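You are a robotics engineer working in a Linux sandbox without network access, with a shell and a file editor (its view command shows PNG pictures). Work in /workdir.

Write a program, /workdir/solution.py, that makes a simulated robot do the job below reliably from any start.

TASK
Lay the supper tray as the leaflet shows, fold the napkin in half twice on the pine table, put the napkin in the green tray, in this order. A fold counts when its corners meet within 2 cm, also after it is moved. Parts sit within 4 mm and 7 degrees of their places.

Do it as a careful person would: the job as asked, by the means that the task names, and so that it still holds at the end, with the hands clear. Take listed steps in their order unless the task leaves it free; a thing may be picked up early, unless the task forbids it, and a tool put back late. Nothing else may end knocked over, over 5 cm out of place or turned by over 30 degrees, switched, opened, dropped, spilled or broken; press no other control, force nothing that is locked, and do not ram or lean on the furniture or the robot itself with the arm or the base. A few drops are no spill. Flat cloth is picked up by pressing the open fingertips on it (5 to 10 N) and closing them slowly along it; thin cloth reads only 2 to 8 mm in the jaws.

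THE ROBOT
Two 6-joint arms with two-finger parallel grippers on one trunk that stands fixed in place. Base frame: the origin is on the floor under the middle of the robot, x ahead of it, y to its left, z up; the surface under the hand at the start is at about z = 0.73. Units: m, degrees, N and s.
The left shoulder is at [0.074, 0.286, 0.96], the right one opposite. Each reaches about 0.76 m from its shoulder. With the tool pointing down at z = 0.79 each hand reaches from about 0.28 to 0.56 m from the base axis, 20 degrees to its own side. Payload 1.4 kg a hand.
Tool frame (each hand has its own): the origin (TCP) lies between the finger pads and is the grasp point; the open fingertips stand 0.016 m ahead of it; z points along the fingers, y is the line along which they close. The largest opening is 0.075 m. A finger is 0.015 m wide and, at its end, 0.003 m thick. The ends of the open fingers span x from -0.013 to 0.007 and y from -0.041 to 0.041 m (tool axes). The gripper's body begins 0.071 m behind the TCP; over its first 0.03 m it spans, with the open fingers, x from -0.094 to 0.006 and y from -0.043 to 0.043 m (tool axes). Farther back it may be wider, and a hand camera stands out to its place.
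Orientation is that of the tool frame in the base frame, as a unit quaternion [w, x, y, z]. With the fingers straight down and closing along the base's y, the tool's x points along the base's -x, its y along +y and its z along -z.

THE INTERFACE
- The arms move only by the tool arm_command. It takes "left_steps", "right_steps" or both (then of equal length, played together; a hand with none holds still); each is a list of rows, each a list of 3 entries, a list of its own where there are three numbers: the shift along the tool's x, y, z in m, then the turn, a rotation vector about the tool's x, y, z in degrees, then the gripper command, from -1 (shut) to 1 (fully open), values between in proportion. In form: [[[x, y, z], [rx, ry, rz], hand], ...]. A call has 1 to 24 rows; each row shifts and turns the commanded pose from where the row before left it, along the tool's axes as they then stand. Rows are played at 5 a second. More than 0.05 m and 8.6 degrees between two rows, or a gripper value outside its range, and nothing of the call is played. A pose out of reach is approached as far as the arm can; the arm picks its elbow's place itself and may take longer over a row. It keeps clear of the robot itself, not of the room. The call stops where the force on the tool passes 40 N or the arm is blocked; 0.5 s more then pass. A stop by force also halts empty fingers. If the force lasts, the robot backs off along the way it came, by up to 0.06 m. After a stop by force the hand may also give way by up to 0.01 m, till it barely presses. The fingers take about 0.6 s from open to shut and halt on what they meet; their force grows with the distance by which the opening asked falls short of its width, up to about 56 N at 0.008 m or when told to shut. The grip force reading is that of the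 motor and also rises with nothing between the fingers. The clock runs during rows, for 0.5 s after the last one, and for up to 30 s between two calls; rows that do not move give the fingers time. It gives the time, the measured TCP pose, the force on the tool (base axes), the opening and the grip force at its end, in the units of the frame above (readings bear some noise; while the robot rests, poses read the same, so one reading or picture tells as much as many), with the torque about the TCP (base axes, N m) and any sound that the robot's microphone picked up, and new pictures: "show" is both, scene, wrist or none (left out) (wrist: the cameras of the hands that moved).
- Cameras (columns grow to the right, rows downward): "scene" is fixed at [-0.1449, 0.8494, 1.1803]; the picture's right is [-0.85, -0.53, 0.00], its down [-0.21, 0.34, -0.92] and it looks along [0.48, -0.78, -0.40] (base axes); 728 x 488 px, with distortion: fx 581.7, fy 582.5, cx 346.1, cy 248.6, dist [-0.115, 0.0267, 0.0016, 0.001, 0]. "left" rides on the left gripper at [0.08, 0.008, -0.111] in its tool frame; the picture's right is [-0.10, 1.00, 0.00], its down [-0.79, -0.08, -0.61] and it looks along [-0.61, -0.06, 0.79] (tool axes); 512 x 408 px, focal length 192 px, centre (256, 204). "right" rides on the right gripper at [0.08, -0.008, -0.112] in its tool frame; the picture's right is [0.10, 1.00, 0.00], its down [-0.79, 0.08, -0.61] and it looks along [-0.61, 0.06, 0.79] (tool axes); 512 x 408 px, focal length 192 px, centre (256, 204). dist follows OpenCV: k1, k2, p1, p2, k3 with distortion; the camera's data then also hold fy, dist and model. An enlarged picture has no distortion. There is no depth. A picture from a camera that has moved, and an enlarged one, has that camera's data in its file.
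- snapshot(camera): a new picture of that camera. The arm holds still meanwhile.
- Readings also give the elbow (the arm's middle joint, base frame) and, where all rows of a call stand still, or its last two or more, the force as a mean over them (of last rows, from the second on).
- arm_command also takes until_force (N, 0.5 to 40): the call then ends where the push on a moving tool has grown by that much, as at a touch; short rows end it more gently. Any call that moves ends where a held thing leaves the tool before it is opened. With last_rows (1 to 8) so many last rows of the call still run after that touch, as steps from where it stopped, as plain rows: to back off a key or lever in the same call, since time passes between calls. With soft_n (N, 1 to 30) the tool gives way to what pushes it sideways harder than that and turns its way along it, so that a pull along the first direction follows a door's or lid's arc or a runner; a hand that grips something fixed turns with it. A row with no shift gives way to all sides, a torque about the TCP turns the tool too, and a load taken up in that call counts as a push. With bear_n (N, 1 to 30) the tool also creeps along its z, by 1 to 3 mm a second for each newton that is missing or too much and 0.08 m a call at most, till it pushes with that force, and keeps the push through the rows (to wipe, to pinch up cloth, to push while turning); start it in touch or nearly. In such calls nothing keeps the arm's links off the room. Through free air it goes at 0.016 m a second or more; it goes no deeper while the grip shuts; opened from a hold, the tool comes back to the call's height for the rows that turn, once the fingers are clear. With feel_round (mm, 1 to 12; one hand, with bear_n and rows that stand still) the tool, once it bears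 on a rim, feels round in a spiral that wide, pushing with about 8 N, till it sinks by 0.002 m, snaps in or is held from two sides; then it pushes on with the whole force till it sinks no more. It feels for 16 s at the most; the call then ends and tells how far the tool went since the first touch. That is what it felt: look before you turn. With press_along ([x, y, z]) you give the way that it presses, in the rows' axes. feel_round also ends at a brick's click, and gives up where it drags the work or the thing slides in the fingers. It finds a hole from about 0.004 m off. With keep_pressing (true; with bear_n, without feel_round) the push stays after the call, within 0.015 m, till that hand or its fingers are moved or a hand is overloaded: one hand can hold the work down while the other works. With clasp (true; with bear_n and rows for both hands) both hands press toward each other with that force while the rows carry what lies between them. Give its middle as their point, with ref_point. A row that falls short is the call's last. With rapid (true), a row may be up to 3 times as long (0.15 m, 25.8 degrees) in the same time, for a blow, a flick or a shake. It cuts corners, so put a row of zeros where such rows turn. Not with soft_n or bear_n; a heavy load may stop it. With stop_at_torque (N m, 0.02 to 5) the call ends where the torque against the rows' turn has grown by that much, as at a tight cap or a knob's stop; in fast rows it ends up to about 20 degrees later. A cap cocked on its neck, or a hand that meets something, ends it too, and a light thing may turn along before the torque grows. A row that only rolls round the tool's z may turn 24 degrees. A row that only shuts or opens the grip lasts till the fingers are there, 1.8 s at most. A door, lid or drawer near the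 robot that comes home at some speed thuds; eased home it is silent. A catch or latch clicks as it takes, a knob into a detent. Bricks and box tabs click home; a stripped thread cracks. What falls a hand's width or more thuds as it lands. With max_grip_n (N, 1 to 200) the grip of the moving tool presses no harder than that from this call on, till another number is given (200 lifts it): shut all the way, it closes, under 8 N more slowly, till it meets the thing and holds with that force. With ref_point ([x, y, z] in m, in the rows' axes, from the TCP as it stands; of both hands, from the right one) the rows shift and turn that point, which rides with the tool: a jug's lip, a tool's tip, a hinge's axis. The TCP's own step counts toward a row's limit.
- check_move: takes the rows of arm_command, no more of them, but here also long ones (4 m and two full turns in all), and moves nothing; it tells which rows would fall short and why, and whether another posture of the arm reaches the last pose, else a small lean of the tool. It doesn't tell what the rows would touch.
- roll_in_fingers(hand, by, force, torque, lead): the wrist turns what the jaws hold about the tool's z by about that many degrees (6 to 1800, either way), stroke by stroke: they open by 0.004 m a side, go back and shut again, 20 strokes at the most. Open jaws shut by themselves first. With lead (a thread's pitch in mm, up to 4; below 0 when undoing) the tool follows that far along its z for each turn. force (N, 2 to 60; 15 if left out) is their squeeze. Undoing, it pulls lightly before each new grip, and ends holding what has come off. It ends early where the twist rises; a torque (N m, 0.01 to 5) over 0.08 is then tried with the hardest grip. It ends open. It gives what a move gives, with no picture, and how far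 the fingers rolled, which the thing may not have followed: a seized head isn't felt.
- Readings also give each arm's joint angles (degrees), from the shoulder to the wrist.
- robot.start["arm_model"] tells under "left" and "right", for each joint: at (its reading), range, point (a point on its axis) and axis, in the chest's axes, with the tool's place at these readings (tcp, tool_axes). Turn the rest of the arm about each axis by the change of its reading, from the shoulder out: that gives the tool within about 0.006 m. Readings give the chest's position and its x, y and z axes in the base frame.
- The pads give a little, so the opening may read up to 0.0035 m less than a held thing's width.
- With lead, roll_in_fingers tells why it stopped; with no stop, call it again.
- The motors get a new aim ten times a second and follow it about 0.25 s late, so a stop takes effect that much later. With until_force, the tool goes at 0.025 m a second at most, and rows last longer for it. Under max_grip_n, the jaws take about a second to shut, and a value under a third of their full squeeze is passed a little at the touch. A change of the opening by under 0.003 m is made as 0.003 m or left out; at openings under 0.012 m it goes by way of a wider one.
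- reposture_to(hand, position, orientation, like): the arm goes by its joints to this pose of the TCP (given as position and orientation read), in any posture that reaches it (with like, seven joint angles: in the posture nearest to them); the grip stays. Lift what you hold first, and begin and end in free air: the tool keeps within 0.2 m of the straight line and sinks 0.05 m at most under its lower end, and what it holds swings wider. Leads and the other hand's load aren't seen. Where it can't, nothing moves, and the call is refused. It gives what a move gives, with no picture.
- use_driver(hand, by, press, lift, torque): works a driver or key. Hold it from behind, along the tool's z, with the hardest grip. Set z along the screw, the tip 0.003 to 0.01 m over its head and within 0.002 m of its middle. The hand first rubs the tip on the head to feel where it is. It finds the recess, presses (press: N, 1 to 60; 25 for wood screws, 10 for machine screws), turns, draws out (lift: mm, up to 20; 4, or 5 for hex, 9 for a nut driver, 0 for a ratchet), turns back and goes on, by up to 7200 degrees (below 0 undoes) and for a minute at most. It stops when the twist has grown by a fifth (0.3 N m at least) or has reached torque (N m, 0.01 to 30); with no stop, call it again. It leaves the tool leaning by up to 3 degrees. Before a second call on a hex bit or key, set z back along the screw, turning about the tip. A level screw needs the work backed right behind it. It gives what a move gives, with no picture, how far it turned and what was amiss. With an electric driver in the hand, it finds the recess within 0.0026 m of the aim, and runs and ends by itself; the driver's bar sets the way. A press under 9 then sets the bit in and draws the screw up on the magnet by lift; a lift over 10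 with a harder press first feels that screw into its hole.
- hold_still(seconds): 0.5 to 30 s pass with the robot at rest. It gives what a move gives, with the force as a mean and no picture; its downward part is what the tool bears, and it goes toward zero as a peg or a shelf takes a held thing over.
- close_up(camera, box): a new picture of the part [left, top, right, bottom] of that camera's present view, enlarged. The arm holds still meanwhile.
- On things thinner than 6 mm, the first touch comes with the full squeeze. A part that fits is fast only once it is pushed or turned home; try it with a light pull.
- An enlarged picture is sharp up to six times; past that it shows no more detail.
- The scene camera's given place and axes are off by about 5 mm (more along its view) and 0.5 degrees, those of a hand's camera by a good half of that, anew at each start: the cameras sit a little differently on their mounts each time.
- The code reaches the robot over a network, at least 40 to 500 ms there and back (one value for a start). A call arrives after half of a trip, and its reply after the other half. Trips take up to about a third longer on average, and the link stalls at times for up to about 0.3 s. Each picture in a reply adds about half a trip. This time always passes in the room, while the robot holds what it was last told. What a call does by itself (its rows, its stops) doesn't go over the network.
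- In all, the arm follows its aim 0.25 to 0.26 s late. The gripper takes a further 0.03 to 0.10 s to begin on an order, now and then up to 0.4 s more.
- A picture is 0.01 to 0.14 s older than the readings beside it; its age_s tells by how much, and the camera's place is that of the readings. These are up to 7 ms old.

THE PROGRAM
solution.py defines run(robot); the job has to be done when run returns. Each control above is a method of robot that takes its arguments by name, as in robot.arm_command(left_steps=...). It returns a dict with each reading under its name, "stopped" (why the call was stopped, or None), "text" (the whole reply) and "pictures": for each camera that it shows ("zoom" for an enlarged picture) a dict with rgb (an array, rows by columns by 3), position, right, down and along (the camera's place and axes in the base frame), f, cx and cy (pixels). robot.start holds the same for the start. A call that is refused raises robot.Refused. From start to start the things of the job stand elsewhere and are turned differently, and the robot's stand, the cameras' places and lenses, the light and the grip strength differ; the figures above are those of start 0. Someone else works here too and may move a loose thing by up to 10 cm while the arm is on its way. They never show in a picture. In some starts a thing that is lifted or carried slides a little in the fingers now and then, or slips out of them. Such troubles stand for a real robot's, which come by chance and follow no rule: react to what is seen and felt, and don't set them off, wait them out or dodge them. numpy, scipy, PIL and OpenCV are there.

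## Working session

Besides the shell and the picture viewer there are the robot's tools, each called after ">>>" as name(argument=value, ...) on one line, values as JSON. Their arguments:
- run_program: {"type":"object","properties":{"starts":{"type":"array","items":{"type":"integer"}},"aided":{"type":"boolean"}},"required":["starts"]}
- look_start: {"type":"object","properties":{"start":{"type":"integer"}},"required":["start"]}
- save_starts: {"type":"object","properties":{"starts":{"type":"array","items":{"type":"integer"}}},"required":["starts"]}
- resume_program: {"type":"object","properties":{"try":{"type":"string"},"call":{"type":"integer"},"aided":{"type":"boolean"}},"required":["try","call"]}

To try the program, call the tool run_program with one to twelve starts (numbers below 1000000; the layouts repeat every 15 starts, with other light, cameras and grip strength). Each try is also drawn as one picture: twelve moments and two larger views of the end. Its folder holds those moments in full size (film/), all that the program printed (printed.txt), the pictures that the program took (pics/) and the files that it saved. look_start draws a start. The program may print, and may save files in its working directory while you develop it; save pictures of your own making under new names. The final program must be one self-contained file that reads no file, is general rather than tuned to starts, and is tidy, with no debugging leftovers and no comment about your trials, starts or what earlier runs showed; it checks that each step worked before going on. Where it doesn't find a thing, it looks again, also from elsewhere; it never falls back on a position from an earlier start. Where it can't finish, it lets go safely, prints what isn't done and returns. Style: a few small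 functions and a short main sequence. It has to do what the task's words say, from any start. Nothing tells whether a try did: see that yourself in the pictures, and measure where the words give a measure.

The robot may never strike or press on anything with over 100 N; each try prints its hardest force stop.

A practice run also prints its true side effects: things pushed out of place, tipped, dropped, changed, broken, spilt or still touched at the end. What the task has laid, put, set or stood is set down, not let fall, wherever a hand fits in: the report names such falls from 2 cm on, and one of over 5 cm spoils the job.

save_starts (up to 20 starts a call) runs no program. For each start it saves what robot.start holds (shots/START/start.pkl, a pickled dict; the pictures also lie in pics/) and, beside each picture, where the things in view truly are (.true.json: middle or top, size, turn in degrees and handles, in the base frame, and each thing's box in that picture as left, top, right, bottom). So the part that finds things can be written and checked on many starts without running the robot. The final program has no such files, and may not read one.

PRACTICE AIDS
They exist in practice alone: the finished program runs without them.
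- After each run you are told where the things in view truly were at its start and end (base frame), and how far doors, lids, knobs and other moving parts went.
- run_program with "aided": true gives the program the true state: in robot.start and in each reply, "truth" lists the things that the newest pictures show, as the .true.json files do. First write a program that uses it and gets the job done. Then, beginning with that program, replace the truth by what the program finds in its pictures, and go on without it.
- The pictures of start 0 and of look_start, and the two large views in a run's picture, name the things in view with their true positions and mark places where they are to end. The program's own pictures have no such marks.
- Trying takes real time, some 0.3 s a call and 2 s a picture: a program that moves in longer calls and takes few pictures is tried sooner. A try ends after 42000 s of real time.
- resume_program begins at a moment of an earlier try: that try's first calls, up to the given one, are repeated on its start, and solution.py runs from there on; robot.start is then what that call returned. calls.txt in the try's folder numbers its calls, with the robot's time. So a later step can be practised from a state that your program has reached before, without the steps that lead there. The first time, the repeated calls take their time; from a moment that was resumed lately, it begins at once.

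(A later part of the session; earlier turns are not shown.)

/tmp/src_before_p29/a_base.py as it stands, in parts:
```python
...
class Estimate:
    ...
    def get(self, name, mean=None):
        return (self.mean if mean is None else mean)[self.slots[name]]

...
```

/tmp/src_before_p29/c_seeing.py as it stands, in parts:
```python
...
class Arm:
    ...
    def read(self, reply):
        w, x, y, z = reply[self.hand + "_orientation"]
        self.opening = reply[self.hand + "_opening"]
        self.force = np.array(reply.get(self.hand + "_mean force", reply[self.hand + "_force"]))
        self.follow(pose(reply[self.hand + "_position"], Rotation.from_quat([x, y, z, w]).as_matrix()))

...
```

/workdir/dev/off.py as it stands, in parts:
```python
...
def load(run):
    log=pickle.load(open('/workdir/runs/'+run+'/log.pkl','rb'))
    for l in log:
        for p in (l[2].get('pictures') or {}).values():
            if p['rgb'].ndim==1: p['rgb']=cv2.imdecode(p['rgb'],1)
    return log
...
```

```bash
cd /workdir; grep -l "leant on" runs/*/printed.txt runs/*/out.txt 2>/dev/null | head; cd dev; cat > t151.py <<'E'
import pickle,sys,glob,numpy as np
for f in sorted(glob.glob('../runs/*/log.pkl')):
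    run=int(f.split('/')[2].split('_')[0])
    if run<int(sys.argv[1]): continue
    try: L=pickle.load(open(f,'rb'))
    except Exception as e: continue
    for i,(n,a,r,_) in enumerate(L):
        if isinstance(r,dict) and 'leant' in r.get('text',''):
            line=[l for l in r['text'].split('\n') if 'leant' in l]
            h='left' if 'left' in line[0] else 'right'
            print(f.split('/')[2],i,line,r[h+'_position'],r[h+'_joint angles'],r[h+'_elbow'])
E
timeout 550 python3 t151.py 100
```

```text
100_start401 90 ['the right forearm leant on something, up to 8 N'] [0.316, -0.374, 0.8031] [-25.1, 18.0, 0.0, 127.8, 36.4, 89.7, 68.0] [0.1521, -0.3429, 1.211]
100_start401 93 ['the right forearm leant on something, up to 11 N'] [0.318, -0.3729, 0.8021] [-25.3, 18.1, 0.0, 128.1, 35.5, 88.8, 67.6] [0.1521, -0.3429, 1.211]
100_start401 94 ['the right forearm leant on something, up to 22 N'] [0.3211, -0.3749, 0.7994] [-25.4, 18.3, 0.0, 128.4, 33.8, 88.6, 67.4] [0.153, -0.344, 1.211]
100_start401 97 ['the right forearm leant on something, up to 44 N'] [0.3217, -0.3741, 0.7952] [-25.0, 19.0, 0.0, 128.6, 33.0, 89.1, 67.5] [0.1561, -0.345, 1.21]
100_start401 98 ['the right forearm leant on something, up to 6 N'] [0.3247, -0.3757, 0.7833] [-25.0, 21.2, 0.0, 129.2, 29.6, 89.1, 67.5] [0.1649, -0.3489, 1.2059]
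100_start401 101 ['the right forearm leant on something, up to 7 N'] [0.3233, -0.375, 0.7798] [-25.0, 21.9, 0.0, 129.3, 29.3, 89.2, 67.5] [0.167, -0.3499, 1.2051]
122_start670 129 ['the right forearm leant on something, up to 7 N'] [0.4199, -0.4724, 0.8026] [-29.2, 45.0, 0.0, 83.0, 55.8, 94.3, 59.2] [0.2402, -0.401, 1.1469]
122_start670 130 ['the right forearm leant on something, up to 8 N'] [0.4207, -0.4735, 0.7967] [-29.4, 44.8, 0.0, 84.6, 53.2, 93.9, 58.9] [0.2402, -0.401, 1.1469]
122_start670 133 ['the right forearm leant on something, up to 12 N'] [0.4223, -0.4729, 0.7956] [-29.5, 44.8, 0.0, 85.0, 52.5, 93.2, 58.5] [0.239, -0.4011, 1.1469]
122_start670 134 ['the right forearm leant on something, up to 16 N'] [0.4234, -0.4746, 0.7925] [-29.7, 44.7, 0.0, 85.8, 50.9, 93.2, 58.5] [0.2389, -0.4019, 1.1481]
122_start670 135 ['the right forearm leant on something, up to 22 N'] [0.4227, -0.4748, 0.7916] [-29.7, 44.8, 0.0, 85.9, 50.7, 93.2, 58.7] [0.239, -0.4018, 1.1471]
122_start670 136 ['the right forearm leant on something, up to 27 N'] [0.424, -0.4746, 0.7895] [-29.3, 45.2, 0.0, 85.6, 50.7, 93.8, 58.5] [0.241, -0.402, 1.146]
122_start670 137 ['the right forearm leant on something, up to 6 N'] [0.4224, -0.474, 0.7834] [-29.4, 45.6, 0.0, 86.4, 49.5, 93.8, 58.5] [0.2419, -0.4018, 1.1452]
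122_start670 141 ['the right forearm leant on something, up to 5 N'] [0.4155, -0.4708, 0.8258] [-29.5, 41.9, 0.0, 82.8, 58.8, 93.9, 58.5] [0.2309, -0.3971, 1.1571]
122_start670 143 ['the right forearm leant on something, up to 4 N'] [0.3919, -0.3993, 0.9253] [-16.6, 15.5, 0.0, 98.5, 53.8, 90.6, 1.4] [0.147, -0.3259, 1.2141]
```

View /workdir/runs/122_start670/film.png

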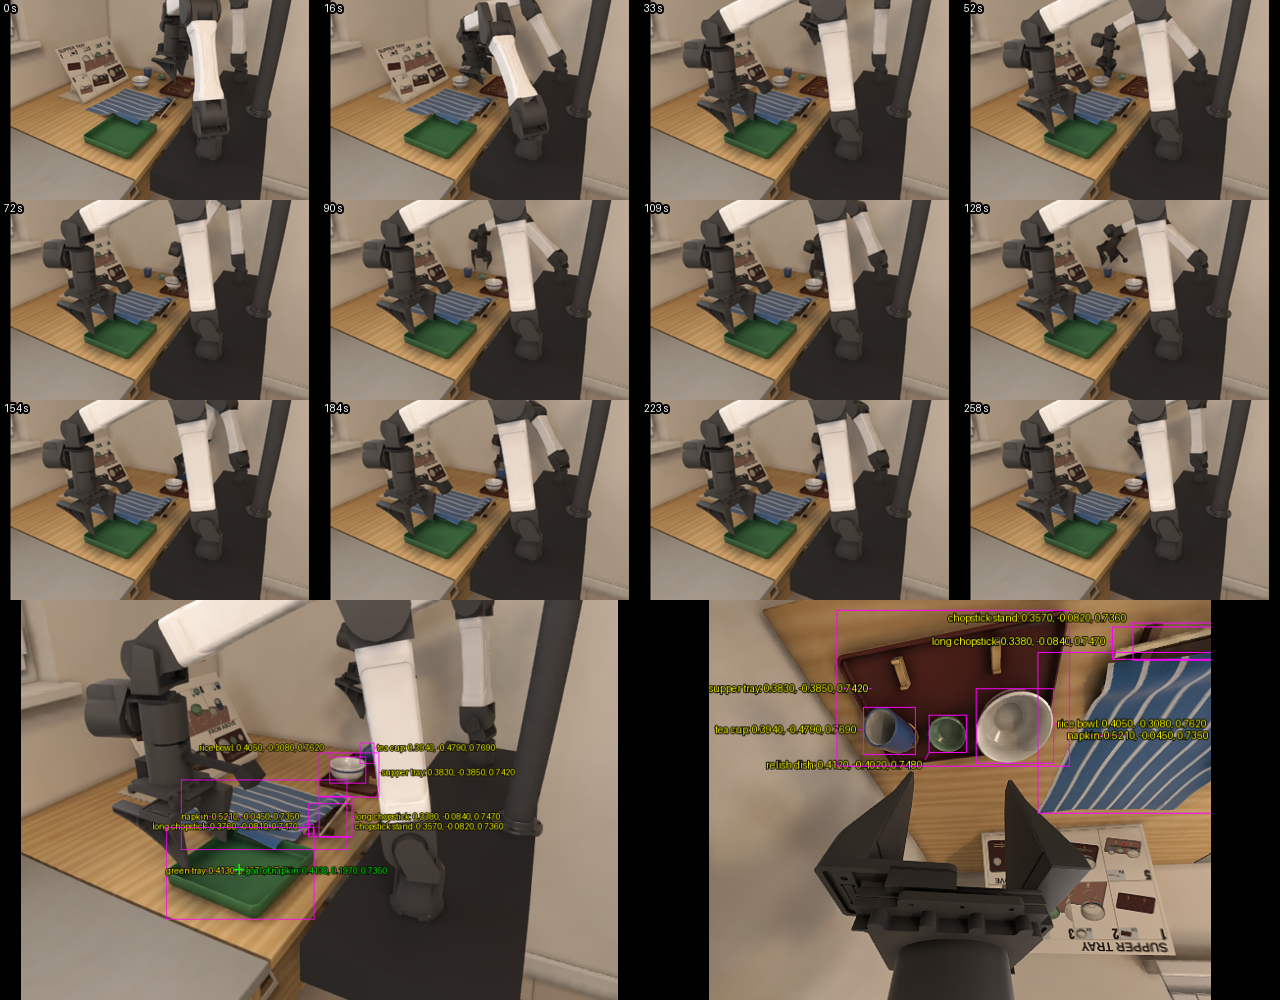

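```bash
cd /workdir; cat src/f_finding.py; grep -n "wall" -i src/*.py | grep -v f_finding
```

```text
# ---------------------------------------------------------------- finding a way

HOVER = 0.05
CLEAR = TABLE + 0.11    # a hand at this height passes over all that stands on the table


@functools.cache
def hand_points(opening):
    """Points all over the hand, in the tool's frame."""
    return np.concatenate([np.linspace(a, b, 5) for piece in gripper_pieces(opening) + WRIST
                           for a, b in itertools.combinations(np.array(piece), 2)])


def box_gaps(estimate, points, names):
    """How far each point stays from the nearest of these boxes."""
    gaps = np.ones(len(points))
    for name in estimate.slots.keys() & names:
        local, box = apply(np.linalg.inv(estimate.where(name)), points), BOXES[name]
        beside = (np.abs(local[:, :2] - np.outer(local[:, 2], (box.slope, 0))) - box.half).max(axis=1)
        gaps = np.minimum(gaps, np.maximum(beside, local[:, 2] - box.height))
    return gaps


def clearance(estimate, points, but=None):
    """How far the points stay from the wall, the leaflet and the vessels."""
    gaps = [points[:, 1].min() - estimate.get("wall")[0], box_gaps(estimate, points, ["leaflet"]).min()]
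    for name in VESSELS.keys() & estimate.slots.keys() - {but}:
        x, y, z = (points - estimate.get(name)[:3]).T
        gaps.append(np.maximum(np.hypot(x, y) - VESSELS[name].radius, z - VESSELS[name].height).min())
    return min(gaps)


def plan_way(arm, begin, end, points, heights, load=None):
    """The lowest, and then the straightest, way on which these points of the tool pass the other things."""
    def gap(frame):
        return clearance(arm.estimate, apply(frame, points), load)

    way = (end - begin)[:3, 3]
    halfway = arm.tool((arm.joints_for(begin)[0] + arm.joints_for(end)[0]) / 2)[:3, :3]
    asides = sorted(np.arange(-6, 7) * 0.02, key=abs)
    usable = functools.cache(lambda up: allowed(arm, [shifted(frame, up * UP) for frame in (begin, end)], arm.opening))
    for height, aside, share in itertools.product(heights, asides, (0.5, 0.25, 0.75)):
        if aside and not usable(height):
            continue
        bend = pose(begin[:3, 3] + share * way + aside * unit(np.cross(UP, way)), halfway)
        if load:
            bend[:3, :3] = advanced(begin, share * difference(begin, end))[:3, :3]
        path = [shifted(frame, height * UP) for frame in (begin, bend, end)]
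        needed = min(0.012, gap(path[0]) - 0.002, gap(path[2]) - 0.002)
        if all(gap(advanced(a, part * difference(a, b))) > needed for a, b in zip(path, path[1:])
               for part in np.linspace(0, 1, 9)) and allowed(arm, path, arm.opening):
            TRACE("way", height, share, round(aside, 2), round(needed, 3))  # DEV
            return path
    raise Failed("there is no free way for the hand")


def travel(arm, target, opening):
    """Take the empty hand up, across and down to a pose."""
    begin, end = (shifted(frame, max(0, CLEAR - frame[2, 3]) * UP) for frame in (arm.tool(), target))
    if arm.room(begin) < 3:
        begin = arm.nearer(begin, 0.025)
    path = plan_way(arm, begin, end, hand_points(max(opening, arm.opening)), (0, -0.02, -0.035))
    move({arm: path + [target] * (not np.allclose(path[-1], target))}, opening=opening)


def overlook(arm, point, distance=0.32):
    """A pose from which the hand's camera has the point in the middle of its free view."""
    yaw = yaw_of(point - arm.chain.points[0])
    sight = arm.mount[:3, 3] + distance * np.array([-0.2, 0, 0.98])
    targets = [pose(point - pointing(yaw, tilt) @ sight, pointing(yaw, tilt)) for tilt in range(-10, 46, 5)]
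    return max(targets, key=lambda target: min(arm.room(target), 25))


# ---------------------------------------------------------------- finding the tableware

# How uncertain the place and the turn of a thing are.
STANDING = [0.02, 0.02, 0.0005, 0.01, 0.01, 1e-4]
PERCHED = [0.01, 0.01, 0.003, 0.08, 0.08, 1e-4]
LYING = [0.02, 0.02, 0.001, 0.015, 1e-4, 0.1]
HELD = [0.003, 0.003, 0.003, 0.03, 0.03, 0.03]
# Places to look at, in the tray's frame.
SEARCHED = [(0.17, 0, 0), (0.29, 0, 0), (0, 0.27, 0), (0, 0.38, 0), (0.2, 0.15, 0), (0, 0.15, 0), (0, 0, 0)]


def place_of(estimate, name):
    return estimate.where("tray") @ pose(PLACES[name])


def within_reach(arm):
    return np.linalg.norm(GRID - arm.chain.points[0, :2], axis=2) < 0.72


def spot_vessel(view, name):
    """The place with the best round rim of the right size and colour."""
    vessel = VESSELS[name]
    masks = from_above(view, TABLE + vessel.height)
    dx, dy = np.gradient(cv2.GaussianBlur(np.log(masks["rgb"] + 10), (0, 0), 0.8), axis=(0, 1))
    grain = np.sum((dx + 1j * dy) ** 2, axis=2) / (np.sum(dx ** 2 + dy ** 2, axis=2) + 0.003) * masks["seen"]
    cells = np.add.outer(np.arange(-30, 31), 1j * np.arange(-30, 31)) * CELL
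    ring = np.exp(-((np.abs(cells) - vessel.radius) / CELL) ** 2)
    roundness = signal.fftconvolve(grain, ring * np.exp(-2j * np.angle(cells)) / ring.sum(), "same").real
    colour, napkin = (cv2.GaussianBlur(np.float32(masks[key]), (0, 0), 0.7 * vessel.radius / CELL)
                      for key in (vessel.colour, "blue"))
    score = roundness * np.minimum(colour / (0.1 if vessel.colour == "navy" else 0.3), 1)
    score *= (napkin < 0.2) & within_reach(view.arm)
    cell = np.unravel_index(score.argmax(), score.shape)
    TRACE("spot", name, round(score[cell], 2), round(colour[cell], 2), GRID[cell])  # DEV
    return flat_pose(*GRID[cell]) if score[cell] > 0.35 else None


def spot_stick(view, name):
    """The pose of the best pale line, other than the one that the other chopstick makes."""
    estimate, height = view.arm.estimate, TABLE + STAND_TOP + STICK_THICK / 2
    masks = from_above(view, height)
    pale = np.log(masks["rgb"].min(axis=2) + 10)
    ridge = masks["seen"] & (cv2.morphologyEx(pale, cv2.MORPH_TOPHAT, np.ones((7, 7))) > 0.16)
    ridge &= within_reach(view.arm) & ~ndimage.binary_closing(masks["blue"], iterations=5)
    for other in set(STICKS) & estimate.slots.keys() - {name}:
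        local = np.abs((GRID - estimate.get(other)[:2]) @ estimate.where(other)[:2, :2])
        ridge &= (local[..., 0] > 0.007) | (local[..., 1] > STICK_HALF + 0.01)
    ground = masks["wood"] | masks["brown"] | masks["red"] | masks["blue"]
    score, x, y, yaw = best_match(ridge, ground, masks["seen"], [rectangle(0.002, STICK_HALF)], range(-50, 51, 2))
    TRACE("spot", name, np.round([score, x, y, yaw], 3))  # DEV
    if score < 0.3:
        return None
    across, along = np.meshgrid(np.arange(-5, 6) * CELL, np.arange(-70, 71) * CELL)
    band = apply(flat_pose(x, y, height, yaw), np.dstack([across, along, 0 * along]))
    ridge, brown, red, seen = (sample(mask, (band[..., 1::-1] - GRID[0, 0, ::-1]) / CELL) > 0.5
                               for mask in (ridge, masks["brown"], masks["red"], masks["seen"]))
    # The thick end is where the line begins; what shows beside the line tells what it lies on.
    end = 8 + np.correlate(ridge[:, 4:7].any(axis=1), np.r_[np.full(8, -2.0), np.ones(24)])[:70].argmax()
    if not seen[end - 4, 5]:
        return None
    rails = brown[end:end + 52].any() and brown[end + 52:end + 105].any()
    on_rests = abs(apply(np.linalg.inv(estimate.where("tray")), (x, y, 0))[0] - REST[1][0]) < 0.017
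    support = (REST_TOP if on_rests else TRAY_FLOOR) if red[end:].mean() > 0.2 else STAND_TOP if rails else 0
    end = view.on_plane(view.pixels(band[end, 5:6]), TABLE + support + STICK_THICK / 2)[0]
    return flat_pose(*end, yaw) @ pose((0, STICK_HALF, 0))


def look(arm, reply=None):
    """The reply's picture, or else a new one; the trays in it tell the arm's present errors."""
    view = View(arm, reply["pictures"][arm.hand]) if reply else glance(arm)
    view.trays = [name for name in TRAYS if fit(view, name, 0.007, 0.45)]
    return view


def measure(arm, name, frame, least=0.77):
    """Find a thing close to where it is expected, in an enlarged picture; in the fingers it may have slid down."""
    estimate = arm.estimate
    view = glance(arm, np.concatenate([apply(frame, BODIES[name] + margin) for margin in circle(0.018, 4)]))
    sideways = holding(arm) or view.camera()[2, 3] < apply(frame, BODIES[name])[:, 2].max() + 0.025
    outlines = STICK_OUTLINES if name in STICKS else [side_edges(name) if sideways else EDGES[name]]
    if name in STICKS:
        sigma, reach = (HELD, 0.004) if holding(arm) else (LYING, 0.006)
        guesses = [(reach, 0)] + [(0.006, along * frame[:3, 1]) for along in (0.008, -0.008, 0.016, -0.016)]
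    elif holding(arm):
        sigma, guesses = HELD, [(0.004, 0), (0.008, 0), (0.008, -0.01 * UP), (0.008, -0.018 * UP)]
    else:
        on_tray = box_gaps(estimate, frame[None, :3, 3], ["tray"])[0] < 0.02
        sigma, guesses = PERCHED if on_tray else STANDING, [(0.008, 0), (0.004, 0)]
    for (reach, offset), edges in itertools.product(guesses, outlines):
        estimate.put(name, shifted(frame, offset), sigma)
        if name in VESSELS and fit(view, name, reach, least, edges=edges):
            return True
        if (name in STICKS and fit(view, name, reach, 0.75, edges=edges + 4 * edges[2:3])
                and fit(view, name, 0.002, 0.8, edges=4 * edges[2:3])):
            return True
    estimate.put(name, frame, sigma)
    return False


def find(view, name):
    """Search the whole view for a piece of tableware; chopsticks side by side on their rests hide each other."""
    arm = view.arm
    frames = [spot_vessel(view, name)] if name in VESSELS else [spot_stick(view, name), place_of(arm.estimate, name)]
    return any(measure(arm, name, frame) for frame in frames if frame is not None)


def search(arm, names):
    """Look where the things were seen last, and then from elsewhere, till they are found."""
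    estimate, missing = arm.estimate, list(names)
    tray = estimate.where("tray")
    points = [estimate.get(name)[:3] - 0.04 * LEFT * (name not in VESSELS)
              for name in names + ["stand"] * (names[0] in STICKS) if name in estimate.slots]
    for x, y, _ in points + list(apply(tray, SEARCHED if names[0] in VESSELS else SEARCHED[2:])):
        travel(arm, overlook(arm, np.array([max(x, 0.28), max(y, tray[1, 3] - 0.03), TABLE])), WIDE)
        view = look(arm)
        missing = [name for name in missing if not find(view, name)]
        if not missing:
            return
    raise Failed(f"the {missing[0]} was not found")


src/b_models.py:81:# The rim's radius and height, the same for points down the wall, and the radius of the foot.
src/b_models.py:82:Vessel = namedtuple("Vessel", "radius height wall foot colour")
src/b_models.py:106:BODIES = {**{name: lathed([*v.wall, (v.foot, 0)]) for name, v in VESSELS.items()},
src/b_models.py:109:    # The vessels are known by their rims alone, as their glossy walls mirror what they stand on.
src/b_models.py:126:    body, foot = (lathed([*part, (vessel.foot, FOOT)]) for part in (vessel.wall, [(vessel.foot, 0)]))
src/e_survey.py:38:def find_wall(view):
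src/e_survey.py:44:    wall = ys[bare & (ys < y - TRAY_HALF[1] - 0.02)].max()
src/e_survey.py:45:    TRACE("wall", wall - y)  # DEV
src/e_survey.py:46:    return wall - y
src/e_survey.py:86:    reply, known, walls, views = arms[0].robot.start, set(), [], {arm: [] for arm in arms}
src/e_survey.py:97:                walls.append(find_wall(view))
src/e_survey.py:104:    arm.estimate.reset("wall", arm.estimate.get("tray")[1] + np.median(walls), [0.01])
src/i_napkin.py:100:    """Free a corner that is caught in the green tray's wall: pinch it short, and lever the fingers against the rim."""
src/i_napkin.py:103:    def beside_wall(gap, opening, lean=-3):    # this lean puts the load on the finger that gathers
src/i_napkin.py:106:    hover({arm: beside_wall(0.015, wide)}, wide)
src/i_napkin.py:107:    press({arm: beside_wall(0.015, wide)}, 7)
src/i_napkin.py:108:    stroke({arm: [(beside_wall(0.002 + 0.15 * width, width), width, 7 if width > 0.01 else 2)
src/i_napkin.py:116:        levering = bearing(arm, beside_wall(gap, 0, lean + 3), 10, -torque * foot[:3, 0])
src/i_napkin.py:125:    press({arm: beside_wall(gap, 0)}, 7)
src/i_napkin.py:128:    stroke({arm: [(beside_wall(gap, width), width, 7) for width in np.linspace(0, wide, 8)[1:]]})
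src/i_napkin.py:129:    ease_off({arm: beside_wall(gap, wide)}, 0.01, 0.025, HOVER)
src/i_napkin.py:150:        # A corner that merely lies beside the wall lets the rest of the napkin come to its place.
```

```bash
cd /workdir; cat src/e_survey.py; cat src/b_models.py
```

```text
# ---------------------------------------------------------------- looking round

# Poses (x, y, z, yaw, tilt, roll) of the left and the right hand, well above all that stands on the table.
LOOKOUTS = [
    ((0.33, 0.28, 0.93, 0, -5, 0), (0.30, -0.28, 0.93, 0, -5, 0)),
    ((0.38, 0.28, 0.90, 70, 5, 0), (0.36, -0.20, 0.88, -75, 10, 0)),
    ((0.35, -0.08, 0.90, -5, -5, -20), (0.45, -0.32, 0.93, 0, 0, 0)),
    ((0.40, 0.28, 0.88, -75, 15, 0), (0.38, -0.30, 0.88, 70, 15, 0)),
]
ON_TABLE = [0.05, 0.05, 1e-4, 1e-4, 1e-4, 0.2]    # how uncertain the place and the turn of a tray are at first
TRAYS = {"tray": ("red", TRAY_HALF, 0.008), "green tray": ("green", (GREEN_HALF, GREEN_HALF), 0.02)}


def lookout(x, y, z, *angles):
    return pose((x, y, z), pointing(*angles))


def find_tray(view, name, known):
    """Search the whole view for one of the trays; if its place is known, this tells the arm's errors."""
    estimate, (colour, half, height) = view.arm.estimate, TRAYS[name]
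    masks = from_above(view, TABLE + height)
    score, x, y, yaw = best_match(masks[colour], ~masks[colour], masks["seen"], [rectangle(*half)], range(-40, 45, 8))
    TRACE("find", name, np.round([score, x, y, yaw], 3))  # DEV
    if score < 0.5:
        return False
    before = estimate.mean.copy(), estimate.cov.copy(), dict(estimate.slots)
    if not known:
        estimate.put(name, flat_pose(x, y, TABLE, yaw), ON_TABLE)
    middle = view.pixels((x, y, TABLE))
    mean, _ = estimate.solve(lambda m: (view.pixels(estimate.get(name, m)[:3], view.camera(m)) - middle) / 4,
                             [view.arm.hand, name], estimate.mean, 99)
    if (known and fit(view, name, 0.014, mean=mean)) or fit(view, name, 0.025, mean=mean):
        return True
    estimate.mean, estimate.cov, estimate.slots = before
    return False


def find_wall(view):
    """Where the table ends to the right of the tray, counted from the tray's middle."""
    estimate, masks = view.arm.estimate, from_above(view)
    x, y = estimate.get("tray")[:2]
    rows, ys = np.abs(GRID[:, 0, 0] - x - 0.15) < 0.2, GRID[0, :, 1]
    bare = masks["wood"][rows].sum(axis=0) <= 0.25 * masks["seen"][rows].sum(axis=0)
    wall = ys[bare & (ys < y - TRAY_HALF[1] - 0.02)].max()
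    TRACE("wall", wall - y)  # DEV
    return wall - y


def overview(arms):
    """The colour masks of the whole table, each half as the hand above it sees it."""
    estimate = arms[0].estimate
    x = max(estimate.get("tray")[0] - 0.02, 0.27)
    y = (estimate.get("tray")[1] + estimate.get("green tray")[1]) / 2
    reply = move({arm: [lookout(x, y + 0.15 * arm.side, 1.03, -8 * arm.side, 15)] for arm in arms},
                 step=0.04, opening=WIDE, show="wrist")
    views = [View(arm, reply["pictures"][arm.hand]) for arm in arms]
    for view, (nearer, farther) in zip(views[::-1], itertools.permutations(TRAYS)):
        if not fit(view, nearer, 0.012):
            find_tray(view, nearer, False)
        fit(view, farther, 0.012)
    left, right = map(from_above, views)
    on_left = left["seen"] & ((GRID[..., 1] > y) | ~right["seen"])
    return {name: np.where(on_left, left[name], right[name]) for name in left if name != "rgb"}


def find_obstacles(estimate, masks):
    """Find the chopsticks' stand by its dark rails, and the leaflet by its lower edge."""
    ahead, left = np.moveaxis(GRID - estimate.get("tray")[:2], -1, 0)
    dark = masks["brown"] & (left > TRAY_HALF[1] + 0.01) & (ahead < 0.2)
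    rails = [rectangle(0.014, 0.06), *(rectangle(0.035, 0.006) + (0, y) for y in (-0.063, 0.063))]
    score, x, y, yaw = best_match(dark, ~dark, masks["seen"], rails, range(-40, 41, 4))
    TRACE("stand", np.round([score, x, y, yaw], 3))  # DEV
    if score > 0.25:
        estimate.put("stand", flat_pose(x, y, TABLE, yaw), [0.01] * 6)
    paper = ndimage.binary_opening(masks["white"], iterations=3) & (ahead > 0.2)
    foot = paper & np.roll(masks["wood"] | masks["cloth"], 7, axis=0)
    depth, width = BOXES["leaflet"].half
    score, x, y, yaw = best_match(foot, ~foot, masks["seen"], [rectangle(0.005, width)], range(-30, 31, 2))
    TRACE("leaflet", np.round([score, x, y, yaw], 3))  # DEV
    if score > 0.25:
        estimate.put("leaflet", flat_pose(x, y, TABLE, yaw) @ pose((depth - 0.007, 0, 0)), [0.01] * 6)


def survey(arms):
    """Look at the trays from several sides, which finds them and tells the arms' errors."""
    reply, known, walls, views = arms[0].robot.start, set(), [], {arm: [] for arm in arms}
    for poses in [None] + LOOKOUTS:
        if poses:
            reply = move({arm: [lookout(*p)] for arm, p in zip(arms, poses)}, show="wrist")
        for arm, nearest in zip(arms[::-1], TRAYS):
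            view = View(arm, reply["pictures"][arm.hand])
            views[arm].append(view)
            for name in dict.fromkeys([nearest, "tray"]):
                if (name == nearest or name in known) and find_tray(view, name, name in known):
                    known.add(name)
            if nearest == "tray" and "tray" in known:
                walls.append(find_wall(view))
    for arm in arms:
        view = View(arm, reply["pictures"][arm.hand])
        view.rgb = np.mean([v.rgb for v in views[arm]], axis=0)
        fit_fingers(view)
    if len(known) < len(TRAYS):
        raise Failed("the trays were not found")
    arm.estimate.reset("wall", arm.estimate.get("tray")[1] + np.median(walls), [0.01])
    find_obstacles(arm.estimate, overview(arms))


# ---------------------------------------------------------------- what things look like

class Edge(namedtuple("Edge", "rows outward colour top_only")):
    """The outermost of some rows of points, one under the other; its colour falls off outward.

    With top_only it counts only where the topmost row is outermost.
    """

    def seen_from(self, camera):
        rays = self.rows - camera[:3, 3]
        outermost = np.arctan2(np.sum(rays * self.outward, axis=2), -rays[..., 2]).argmax(axis=0)
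        points = self.rows[outermost, np.arange(len(outermost))]
        return points, np.cross(UP, self.outward), ~(self.top_only & (outermost > 0))


class Silhouette(namedtuple("Silhouette", "body cover colour")):
    """The outline of a convex body, where another one does not cover it."""

    def seen_from(self, camera):
        def flat(points):
            local = apply(np.linalg.inv(camera), points)
            return np.float32(1000 * local[:, :2] / local[:, 2:])

        corners = self.body[cv2.convexHull(flat(self.body), clockwise=True, returnPoints=False).ravel()]
        points = np.concatenate([np.linspace(a, b, 1 + int(np.linalg.norm(b - a) / 0.004), endpoint=False)
                                 for a, b in zip(corners, np.roll(corners, -1, axis=0))])
        ways, cover = np.roll(points, -1, axis=0) - points, cv2.convexHull(flat(self.cover))
        shown = [cv2.pointPolygonTest(cover, point.tolist(), True) < -5 for point in flat(points + ways / 2)]
        return points + ways / 2, unit(ways), np.array(shown)


PINE_WARMTH, PINE_TINT, PINE_LIGHT = 0.39, 0.04, 115
CONTRAST = {
    "red": lambda r, g, b: r - 1.6 * g + 0.45 * b,
    "gold": lambda r, g, b: g - 0.6 * b,
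    "green": lambda r, g, b: (1.5 * g - r - 0.5 * b) * 70 / (g + 60),
    "celadon": lambda r, g, b: 1.6 * g - r,
    "navy": lambda r, g, b: b - r,
    "white": lambda r, g, b: np.minimum(r, b),
}


def lathed(profile):
    return np.concatenate([circle(radius) + z * UP for radius, z in profile])


def round_edge(profile, colour, top_only=False, centre=(0, 0), sense=1):
    return Edge(lathed(profile).reshape(len(profile), -1, 3) + (*centre, 0), sense * circle(1.0), colour, top_only)


def straight_edges(corners, heights, colour, trim, top_only=False):
    """The sides of an anticlockwise polygon, without its corners."""
    corners, edges = np.pad(corners, ((0, 0), (0, 1))), []
    for a, b in zip(corners, np.roll(corners, -1, axis=0)):
        along, count = unit(b - a), max(6, int(np.linalg.norm(b - a) / 0.008))
        rows = np.array([np.linspace(a + trim * along, b - trim * along, count) + z * UP for z in heights])
        edges.append(Edge(rows, np.tile(np.cross(along, UP), (count, 1)), colour, top_only))
    return edges


def rectangle(x, y):
    return np.array([(x, y), (-x, y), (-x, -y), (x, -y)])


TRAY_HALF, TRAY_FLOOR, REST_TOP = (0.085, 0.1375), 0.005, 0.0195
# The ears and the bed of a chopstick rest: their middle along x, half their length, and their height.
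REST = [(-0.07, 0.002, 0.025), (-0.056, 0.012, REST_TOP), (-0.042, 0.002, 0.025)]
GREEN_HALF, GREEN_RIM = 0.105, 0.030
STICK_HALF, STICK_THICK, STAND_TOP = 0.1053, 0.007, 0.0135
NAPKIN, CLOTH = 0.322, 0.0013

# What stands in the hands' way: half its ground plan, its height, and how much it leans back.
Box = namedtuple("Box", "half height slope")
BOXES = {
    "tray": Box(TRAY_HALF, 0.012, 0),
    "green tray": Box((GREEN_HALF, GREEN_HALF), GREEN_RIM, 0),
    "stand": Box((0.032, 0.095), 0.02, 0),
    "leaflet": Box((0.09, 0.21), 0.27, 0.7),
}

# The rim's radius and height, the same for points down the wall, and the radius of the foot.
Vessel = namedtuple("Vessel", "radius height wall foot colour")
VESSELS = {
    "rice bowl": Vessel(0.0497, 0.0545, [(0.0497, 0.0545), (0.043, 0.023)], 0.0243, "white"),
    "relish dish": Vessel(0.0287, 0.0265, [(0.0265, 0.0265), (0.0287, 0.0255), (0.0273, 0.013)], 0.0182, "green"),
    "tea cup": Vessel(0.0267, 0.0575, [(0.0267, 0.0575), (0.0255, 0.02), (0.0248, 0.014)], 0.0201, "navy"),
}
FOOT, RING = 0.006, 0.0043    # the height of the feet, and how far outside them the tray's gold rings run
STICKS = ("first chopstick", "second chopstick")

# The leaflet's steps, as places in the tray's frame: x away from the diner, y to the diner's left.
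PLACES = {
    "rice bowl": (0.0225, 0.078, TRAY_FLOOR),
    "relish dish": (0.030, -0.018, TRAY_FLOOR),
    "tea cup": (0.030, -0.094, TRAY_FLOOR),
    "first chopstick": (-0.061, 0, REST_TOP + STICK_THICK / 2),
    "second chopstick": (-0.05, 0, REST_TOP + STICK_THICK / 2),
}
# The jaws' opening before a thing is taken, while it is held, and to let it go.
OPENINGS = {"rice bowl": (0.03, 0.005, 0.02), "relish dish": (WIDE, 0.057, 0.068),
            "tea cup": (WIDE, 0.053, 0.066), **dict.fromkeys(STICKS, (0.018, 0.006, 0.0095))}

STICK_PLAN = rectangle(0.003, STICK_HALF) * [(0.8, 1), (0.8, 1), (1.17, 1), (1.17, 1)]
# A chopstick's outline, and that of its top alone for when its sides are in the shade. The third edge is the thick end.
STICK_OUTLINES = [straight_edges(STICK_PLAN, heights, "white", 0.001) for heights in ((0.003, -0.003), (0.003,))]
BODIES = {**{name: lathed([*v.wall, (v.foot, 0)]) for name, v in VESSELS.items()},
          **dict.fromkeys(STICKS, np.concatenate([side.rows[0] for side in STICK_OUTLINES[0]]))}
EDGES = {
    # The vessels are known by their rims alone, as their glossy walls mirror what they stand on.
    "rice bowl": [round_edge([VESSELS["rice bowl"][:2]], "white")],
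    "relish dish": [round_edge([VESSELS["relish dish"][:2]], "celadon")],
    "tea cup": [round_edge([(0.0267, 0.0575), (0.0255, 0.013)], "navy", True),
                round_edge([(0.0235, 0.0575)], "navy", sense=-1)],
    "tray": straight_edges(rectangle(*TRAY_HALF), (0.013, 0.004), "red", 0.016)
    + [round_edge([(v.foot + RING + sense * 0.002, z) for z in (0.010, TRAY_FLOOR)], "gold", True,
                  PLACES[name][:2], sense) for name, v in VESSELS.items() for sense in (1, -1)]
    + [side for (x, half, top), y in itertools.product(REST, (-0.06, 0.06))
       for side in straight_edges(rectangle(half, 0.0046) + (x, y), (top, TRAY_FLOOR), "gold", 0.0015, True)[::2]],
    "green tray": straight_edges(rectangle(GREEN_HALF, GREEN_HALF), (GREEN_RIM, 0), "green", 0.02, True),
}


def side_edges(name):
    """Of a vessel that shows from the side, as it does in the hand, all of the outline is used."""
    vessel = VESSELS[name]
    body, foot = (lathed([*part, (vessel.foot, FOOT)]) for part in (vessel.wall, [(vessel.foot, 0)]))
    return [Silhouette(body, foot, vessel.colour), Silhouette(foot, body, vessel.colour), *EDGES[name][1:]]


# Convex pieces of the gripper in the tool's frame; a finger's y counts from its inner face.
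FINGER = [
    [(0.006, 0, TIP), (0.006, 0.003, TIP), (-0.009, 0, TIP), (-0.009, 0.003, TIP),
     (0.006, 0, -0.056), (0.006, 0.022, -0.056), (-0.05, 0, -0.056), (-0.05, 0.022, -0.056)],
    [(-0.009, 0, TIP), (-0.094, 0, -0.05), (-0.094, 0.008, -0.056), (0, 0, -0.056), (0, 0.02, -0.056)],
]
PALM = list(itertools.product((-0.09, 0.006), (-0.05, 0.05), (-0.056, -0.1)))
WRIST = [list(itertools.product((0.0, 0.1), (-0.025, 0.025), (-0.1, -0.135))),
         list(itertools.product((-0.09, 0.0), (-0.045, 0.045), (-0.1, -0.2)))]
FINGER_END = np.array([(0.005, 0.0077, -0.012), (0.006, 0.0027, 0.015), (0.006, 0.0002, TIP),
                       (-0.008, 0.0002, TIP), (-0.02, 0.0002, 0.004)])


def gripper_pieces(opening):
    return [(np.array(piece) + [0, opening / 2, 0]) * [1, side, 1]
            for piece in FINGER for side in (1, -1)] + [np.array(PALM)]
```

```bash
cd /workdir/dev; cat > t152.py <<'E'
import re,glob,sys,numpy as np
rows=[]
for f in sorted(glob.glob('../runs/*/out.txt')):
    run=int(f.split('/')[2].split('_')[0])
    if run<int(sys.argv[1]): continue
    L=open(f).read().split('\n')
    for i,l in enumerate(L):
        m=re.match(r'\s+ERR (tea cup|rice bowl|relish dish) ',l)
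        if m and 'snapshot' in L[i-1] and 'steer' in L[i-2] and i+1<len(L) and 'max_grip' not in L[i+1] and L[i+1].startswith('#'):
            st=[float(x) for x in re.findall(r'-?\d+\.?\d*',L[i-2])]
            tp=[float(x) for x in re.findall(r'-?\d+\.?\d*',l.split('true-place')[1].split(']')[0])]
            off=next((x for x in L[i:i+14] if x.strip().startswith('off '+m[1])),None)
            o=[float(x) for x in re.findall(r'-?\d+\.?\d*',off)] if off else [np.nan]*4
            rows.append((f.split('/')[2],m[1],st,tp,o))
print(len(rows))
for n in ('rice bowl','relish dish','tea cup'):
    R=[r for r in rows if r[1]==n]
    bad=[r for r in R if not (np.linalg.norm(r[4][:3])<5 and r[4][3]<3.5)]
    hi=[r for r in R if r[2][2]>3]
    print(n,len(R),'bad',len(bad),'high',len(hi))
    for r in R:
        if r in bad or r in hi: print('  ',r[0],r[2],r[3],r[4],'BAD' if r in bad else '')
E
python3 t152.py 85
```

```text
335
rice bowl 110 bad 0 high 1
   105_start457 [1.7, -0.6, 4.2] [2.5, -0.0, 4.8] [-2.2, 0.1, 0.7, 0.9] 
relish dish 111 bad 1 high 1
   099_start381 [0.2, 0.5, 4.1] [1.0, 3.0, 5.8] [-0.3, 1.2, -0.4, 1.2] 
   115_start427 [0.0, 1.4, 2.9] [-0.0, 3.0, 5.8] [0.7, 3.8, 2.2, 9.3] BAD
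tea cup 114 bad 8 high 5
   088_start290 [4.0, -0.7, 5.0] [7.0, -2.0, 6.3] [nan, nan, nan, nan] BAD
   098_start350 [12.6, -10.6, 15.7] [11.0, -11.0, 6.3] [6.3, -7.2, 4.9, 17.1] BAD
   105_start442 [3.3, -0.8, 1.5] [1.0, 2.0, 4.3] [3.7, -1.9, -2.9, 0.1] BAD
   106_start397 [3.5, 0.8, 1.6] [-1.0, 5.0, 5.3] [5.0, -3.3, -2.9, 0.4] BAD
   106_start442 [0.6, -1.0, 3.3] [-2.0, 3.0, 6.3] [2.6, -1.5, -2.7, 0.1] 
   114_start529 [-7.6, 6.0, -9.9] [15.0, -5.0, 3.3] [nan, nan, nan, nan] BAD
   115_start427 [2.1, -0.1, 3.5] [-1.0, 4.0, 6.3] [3.2, 0.5, 0.3, 9.0] BAD
   122_start664 [-0.5, -1.5, 0.1] [-4.0, 1.0, 4.3] [2.7, -3.2, -2.8, 0.4] BAD
   122_start670 [2.3, -0.5, 4.8] [2.0, -2.0, 5.3] [4.5, -2.1, 1.7, 7.8] BAD
```

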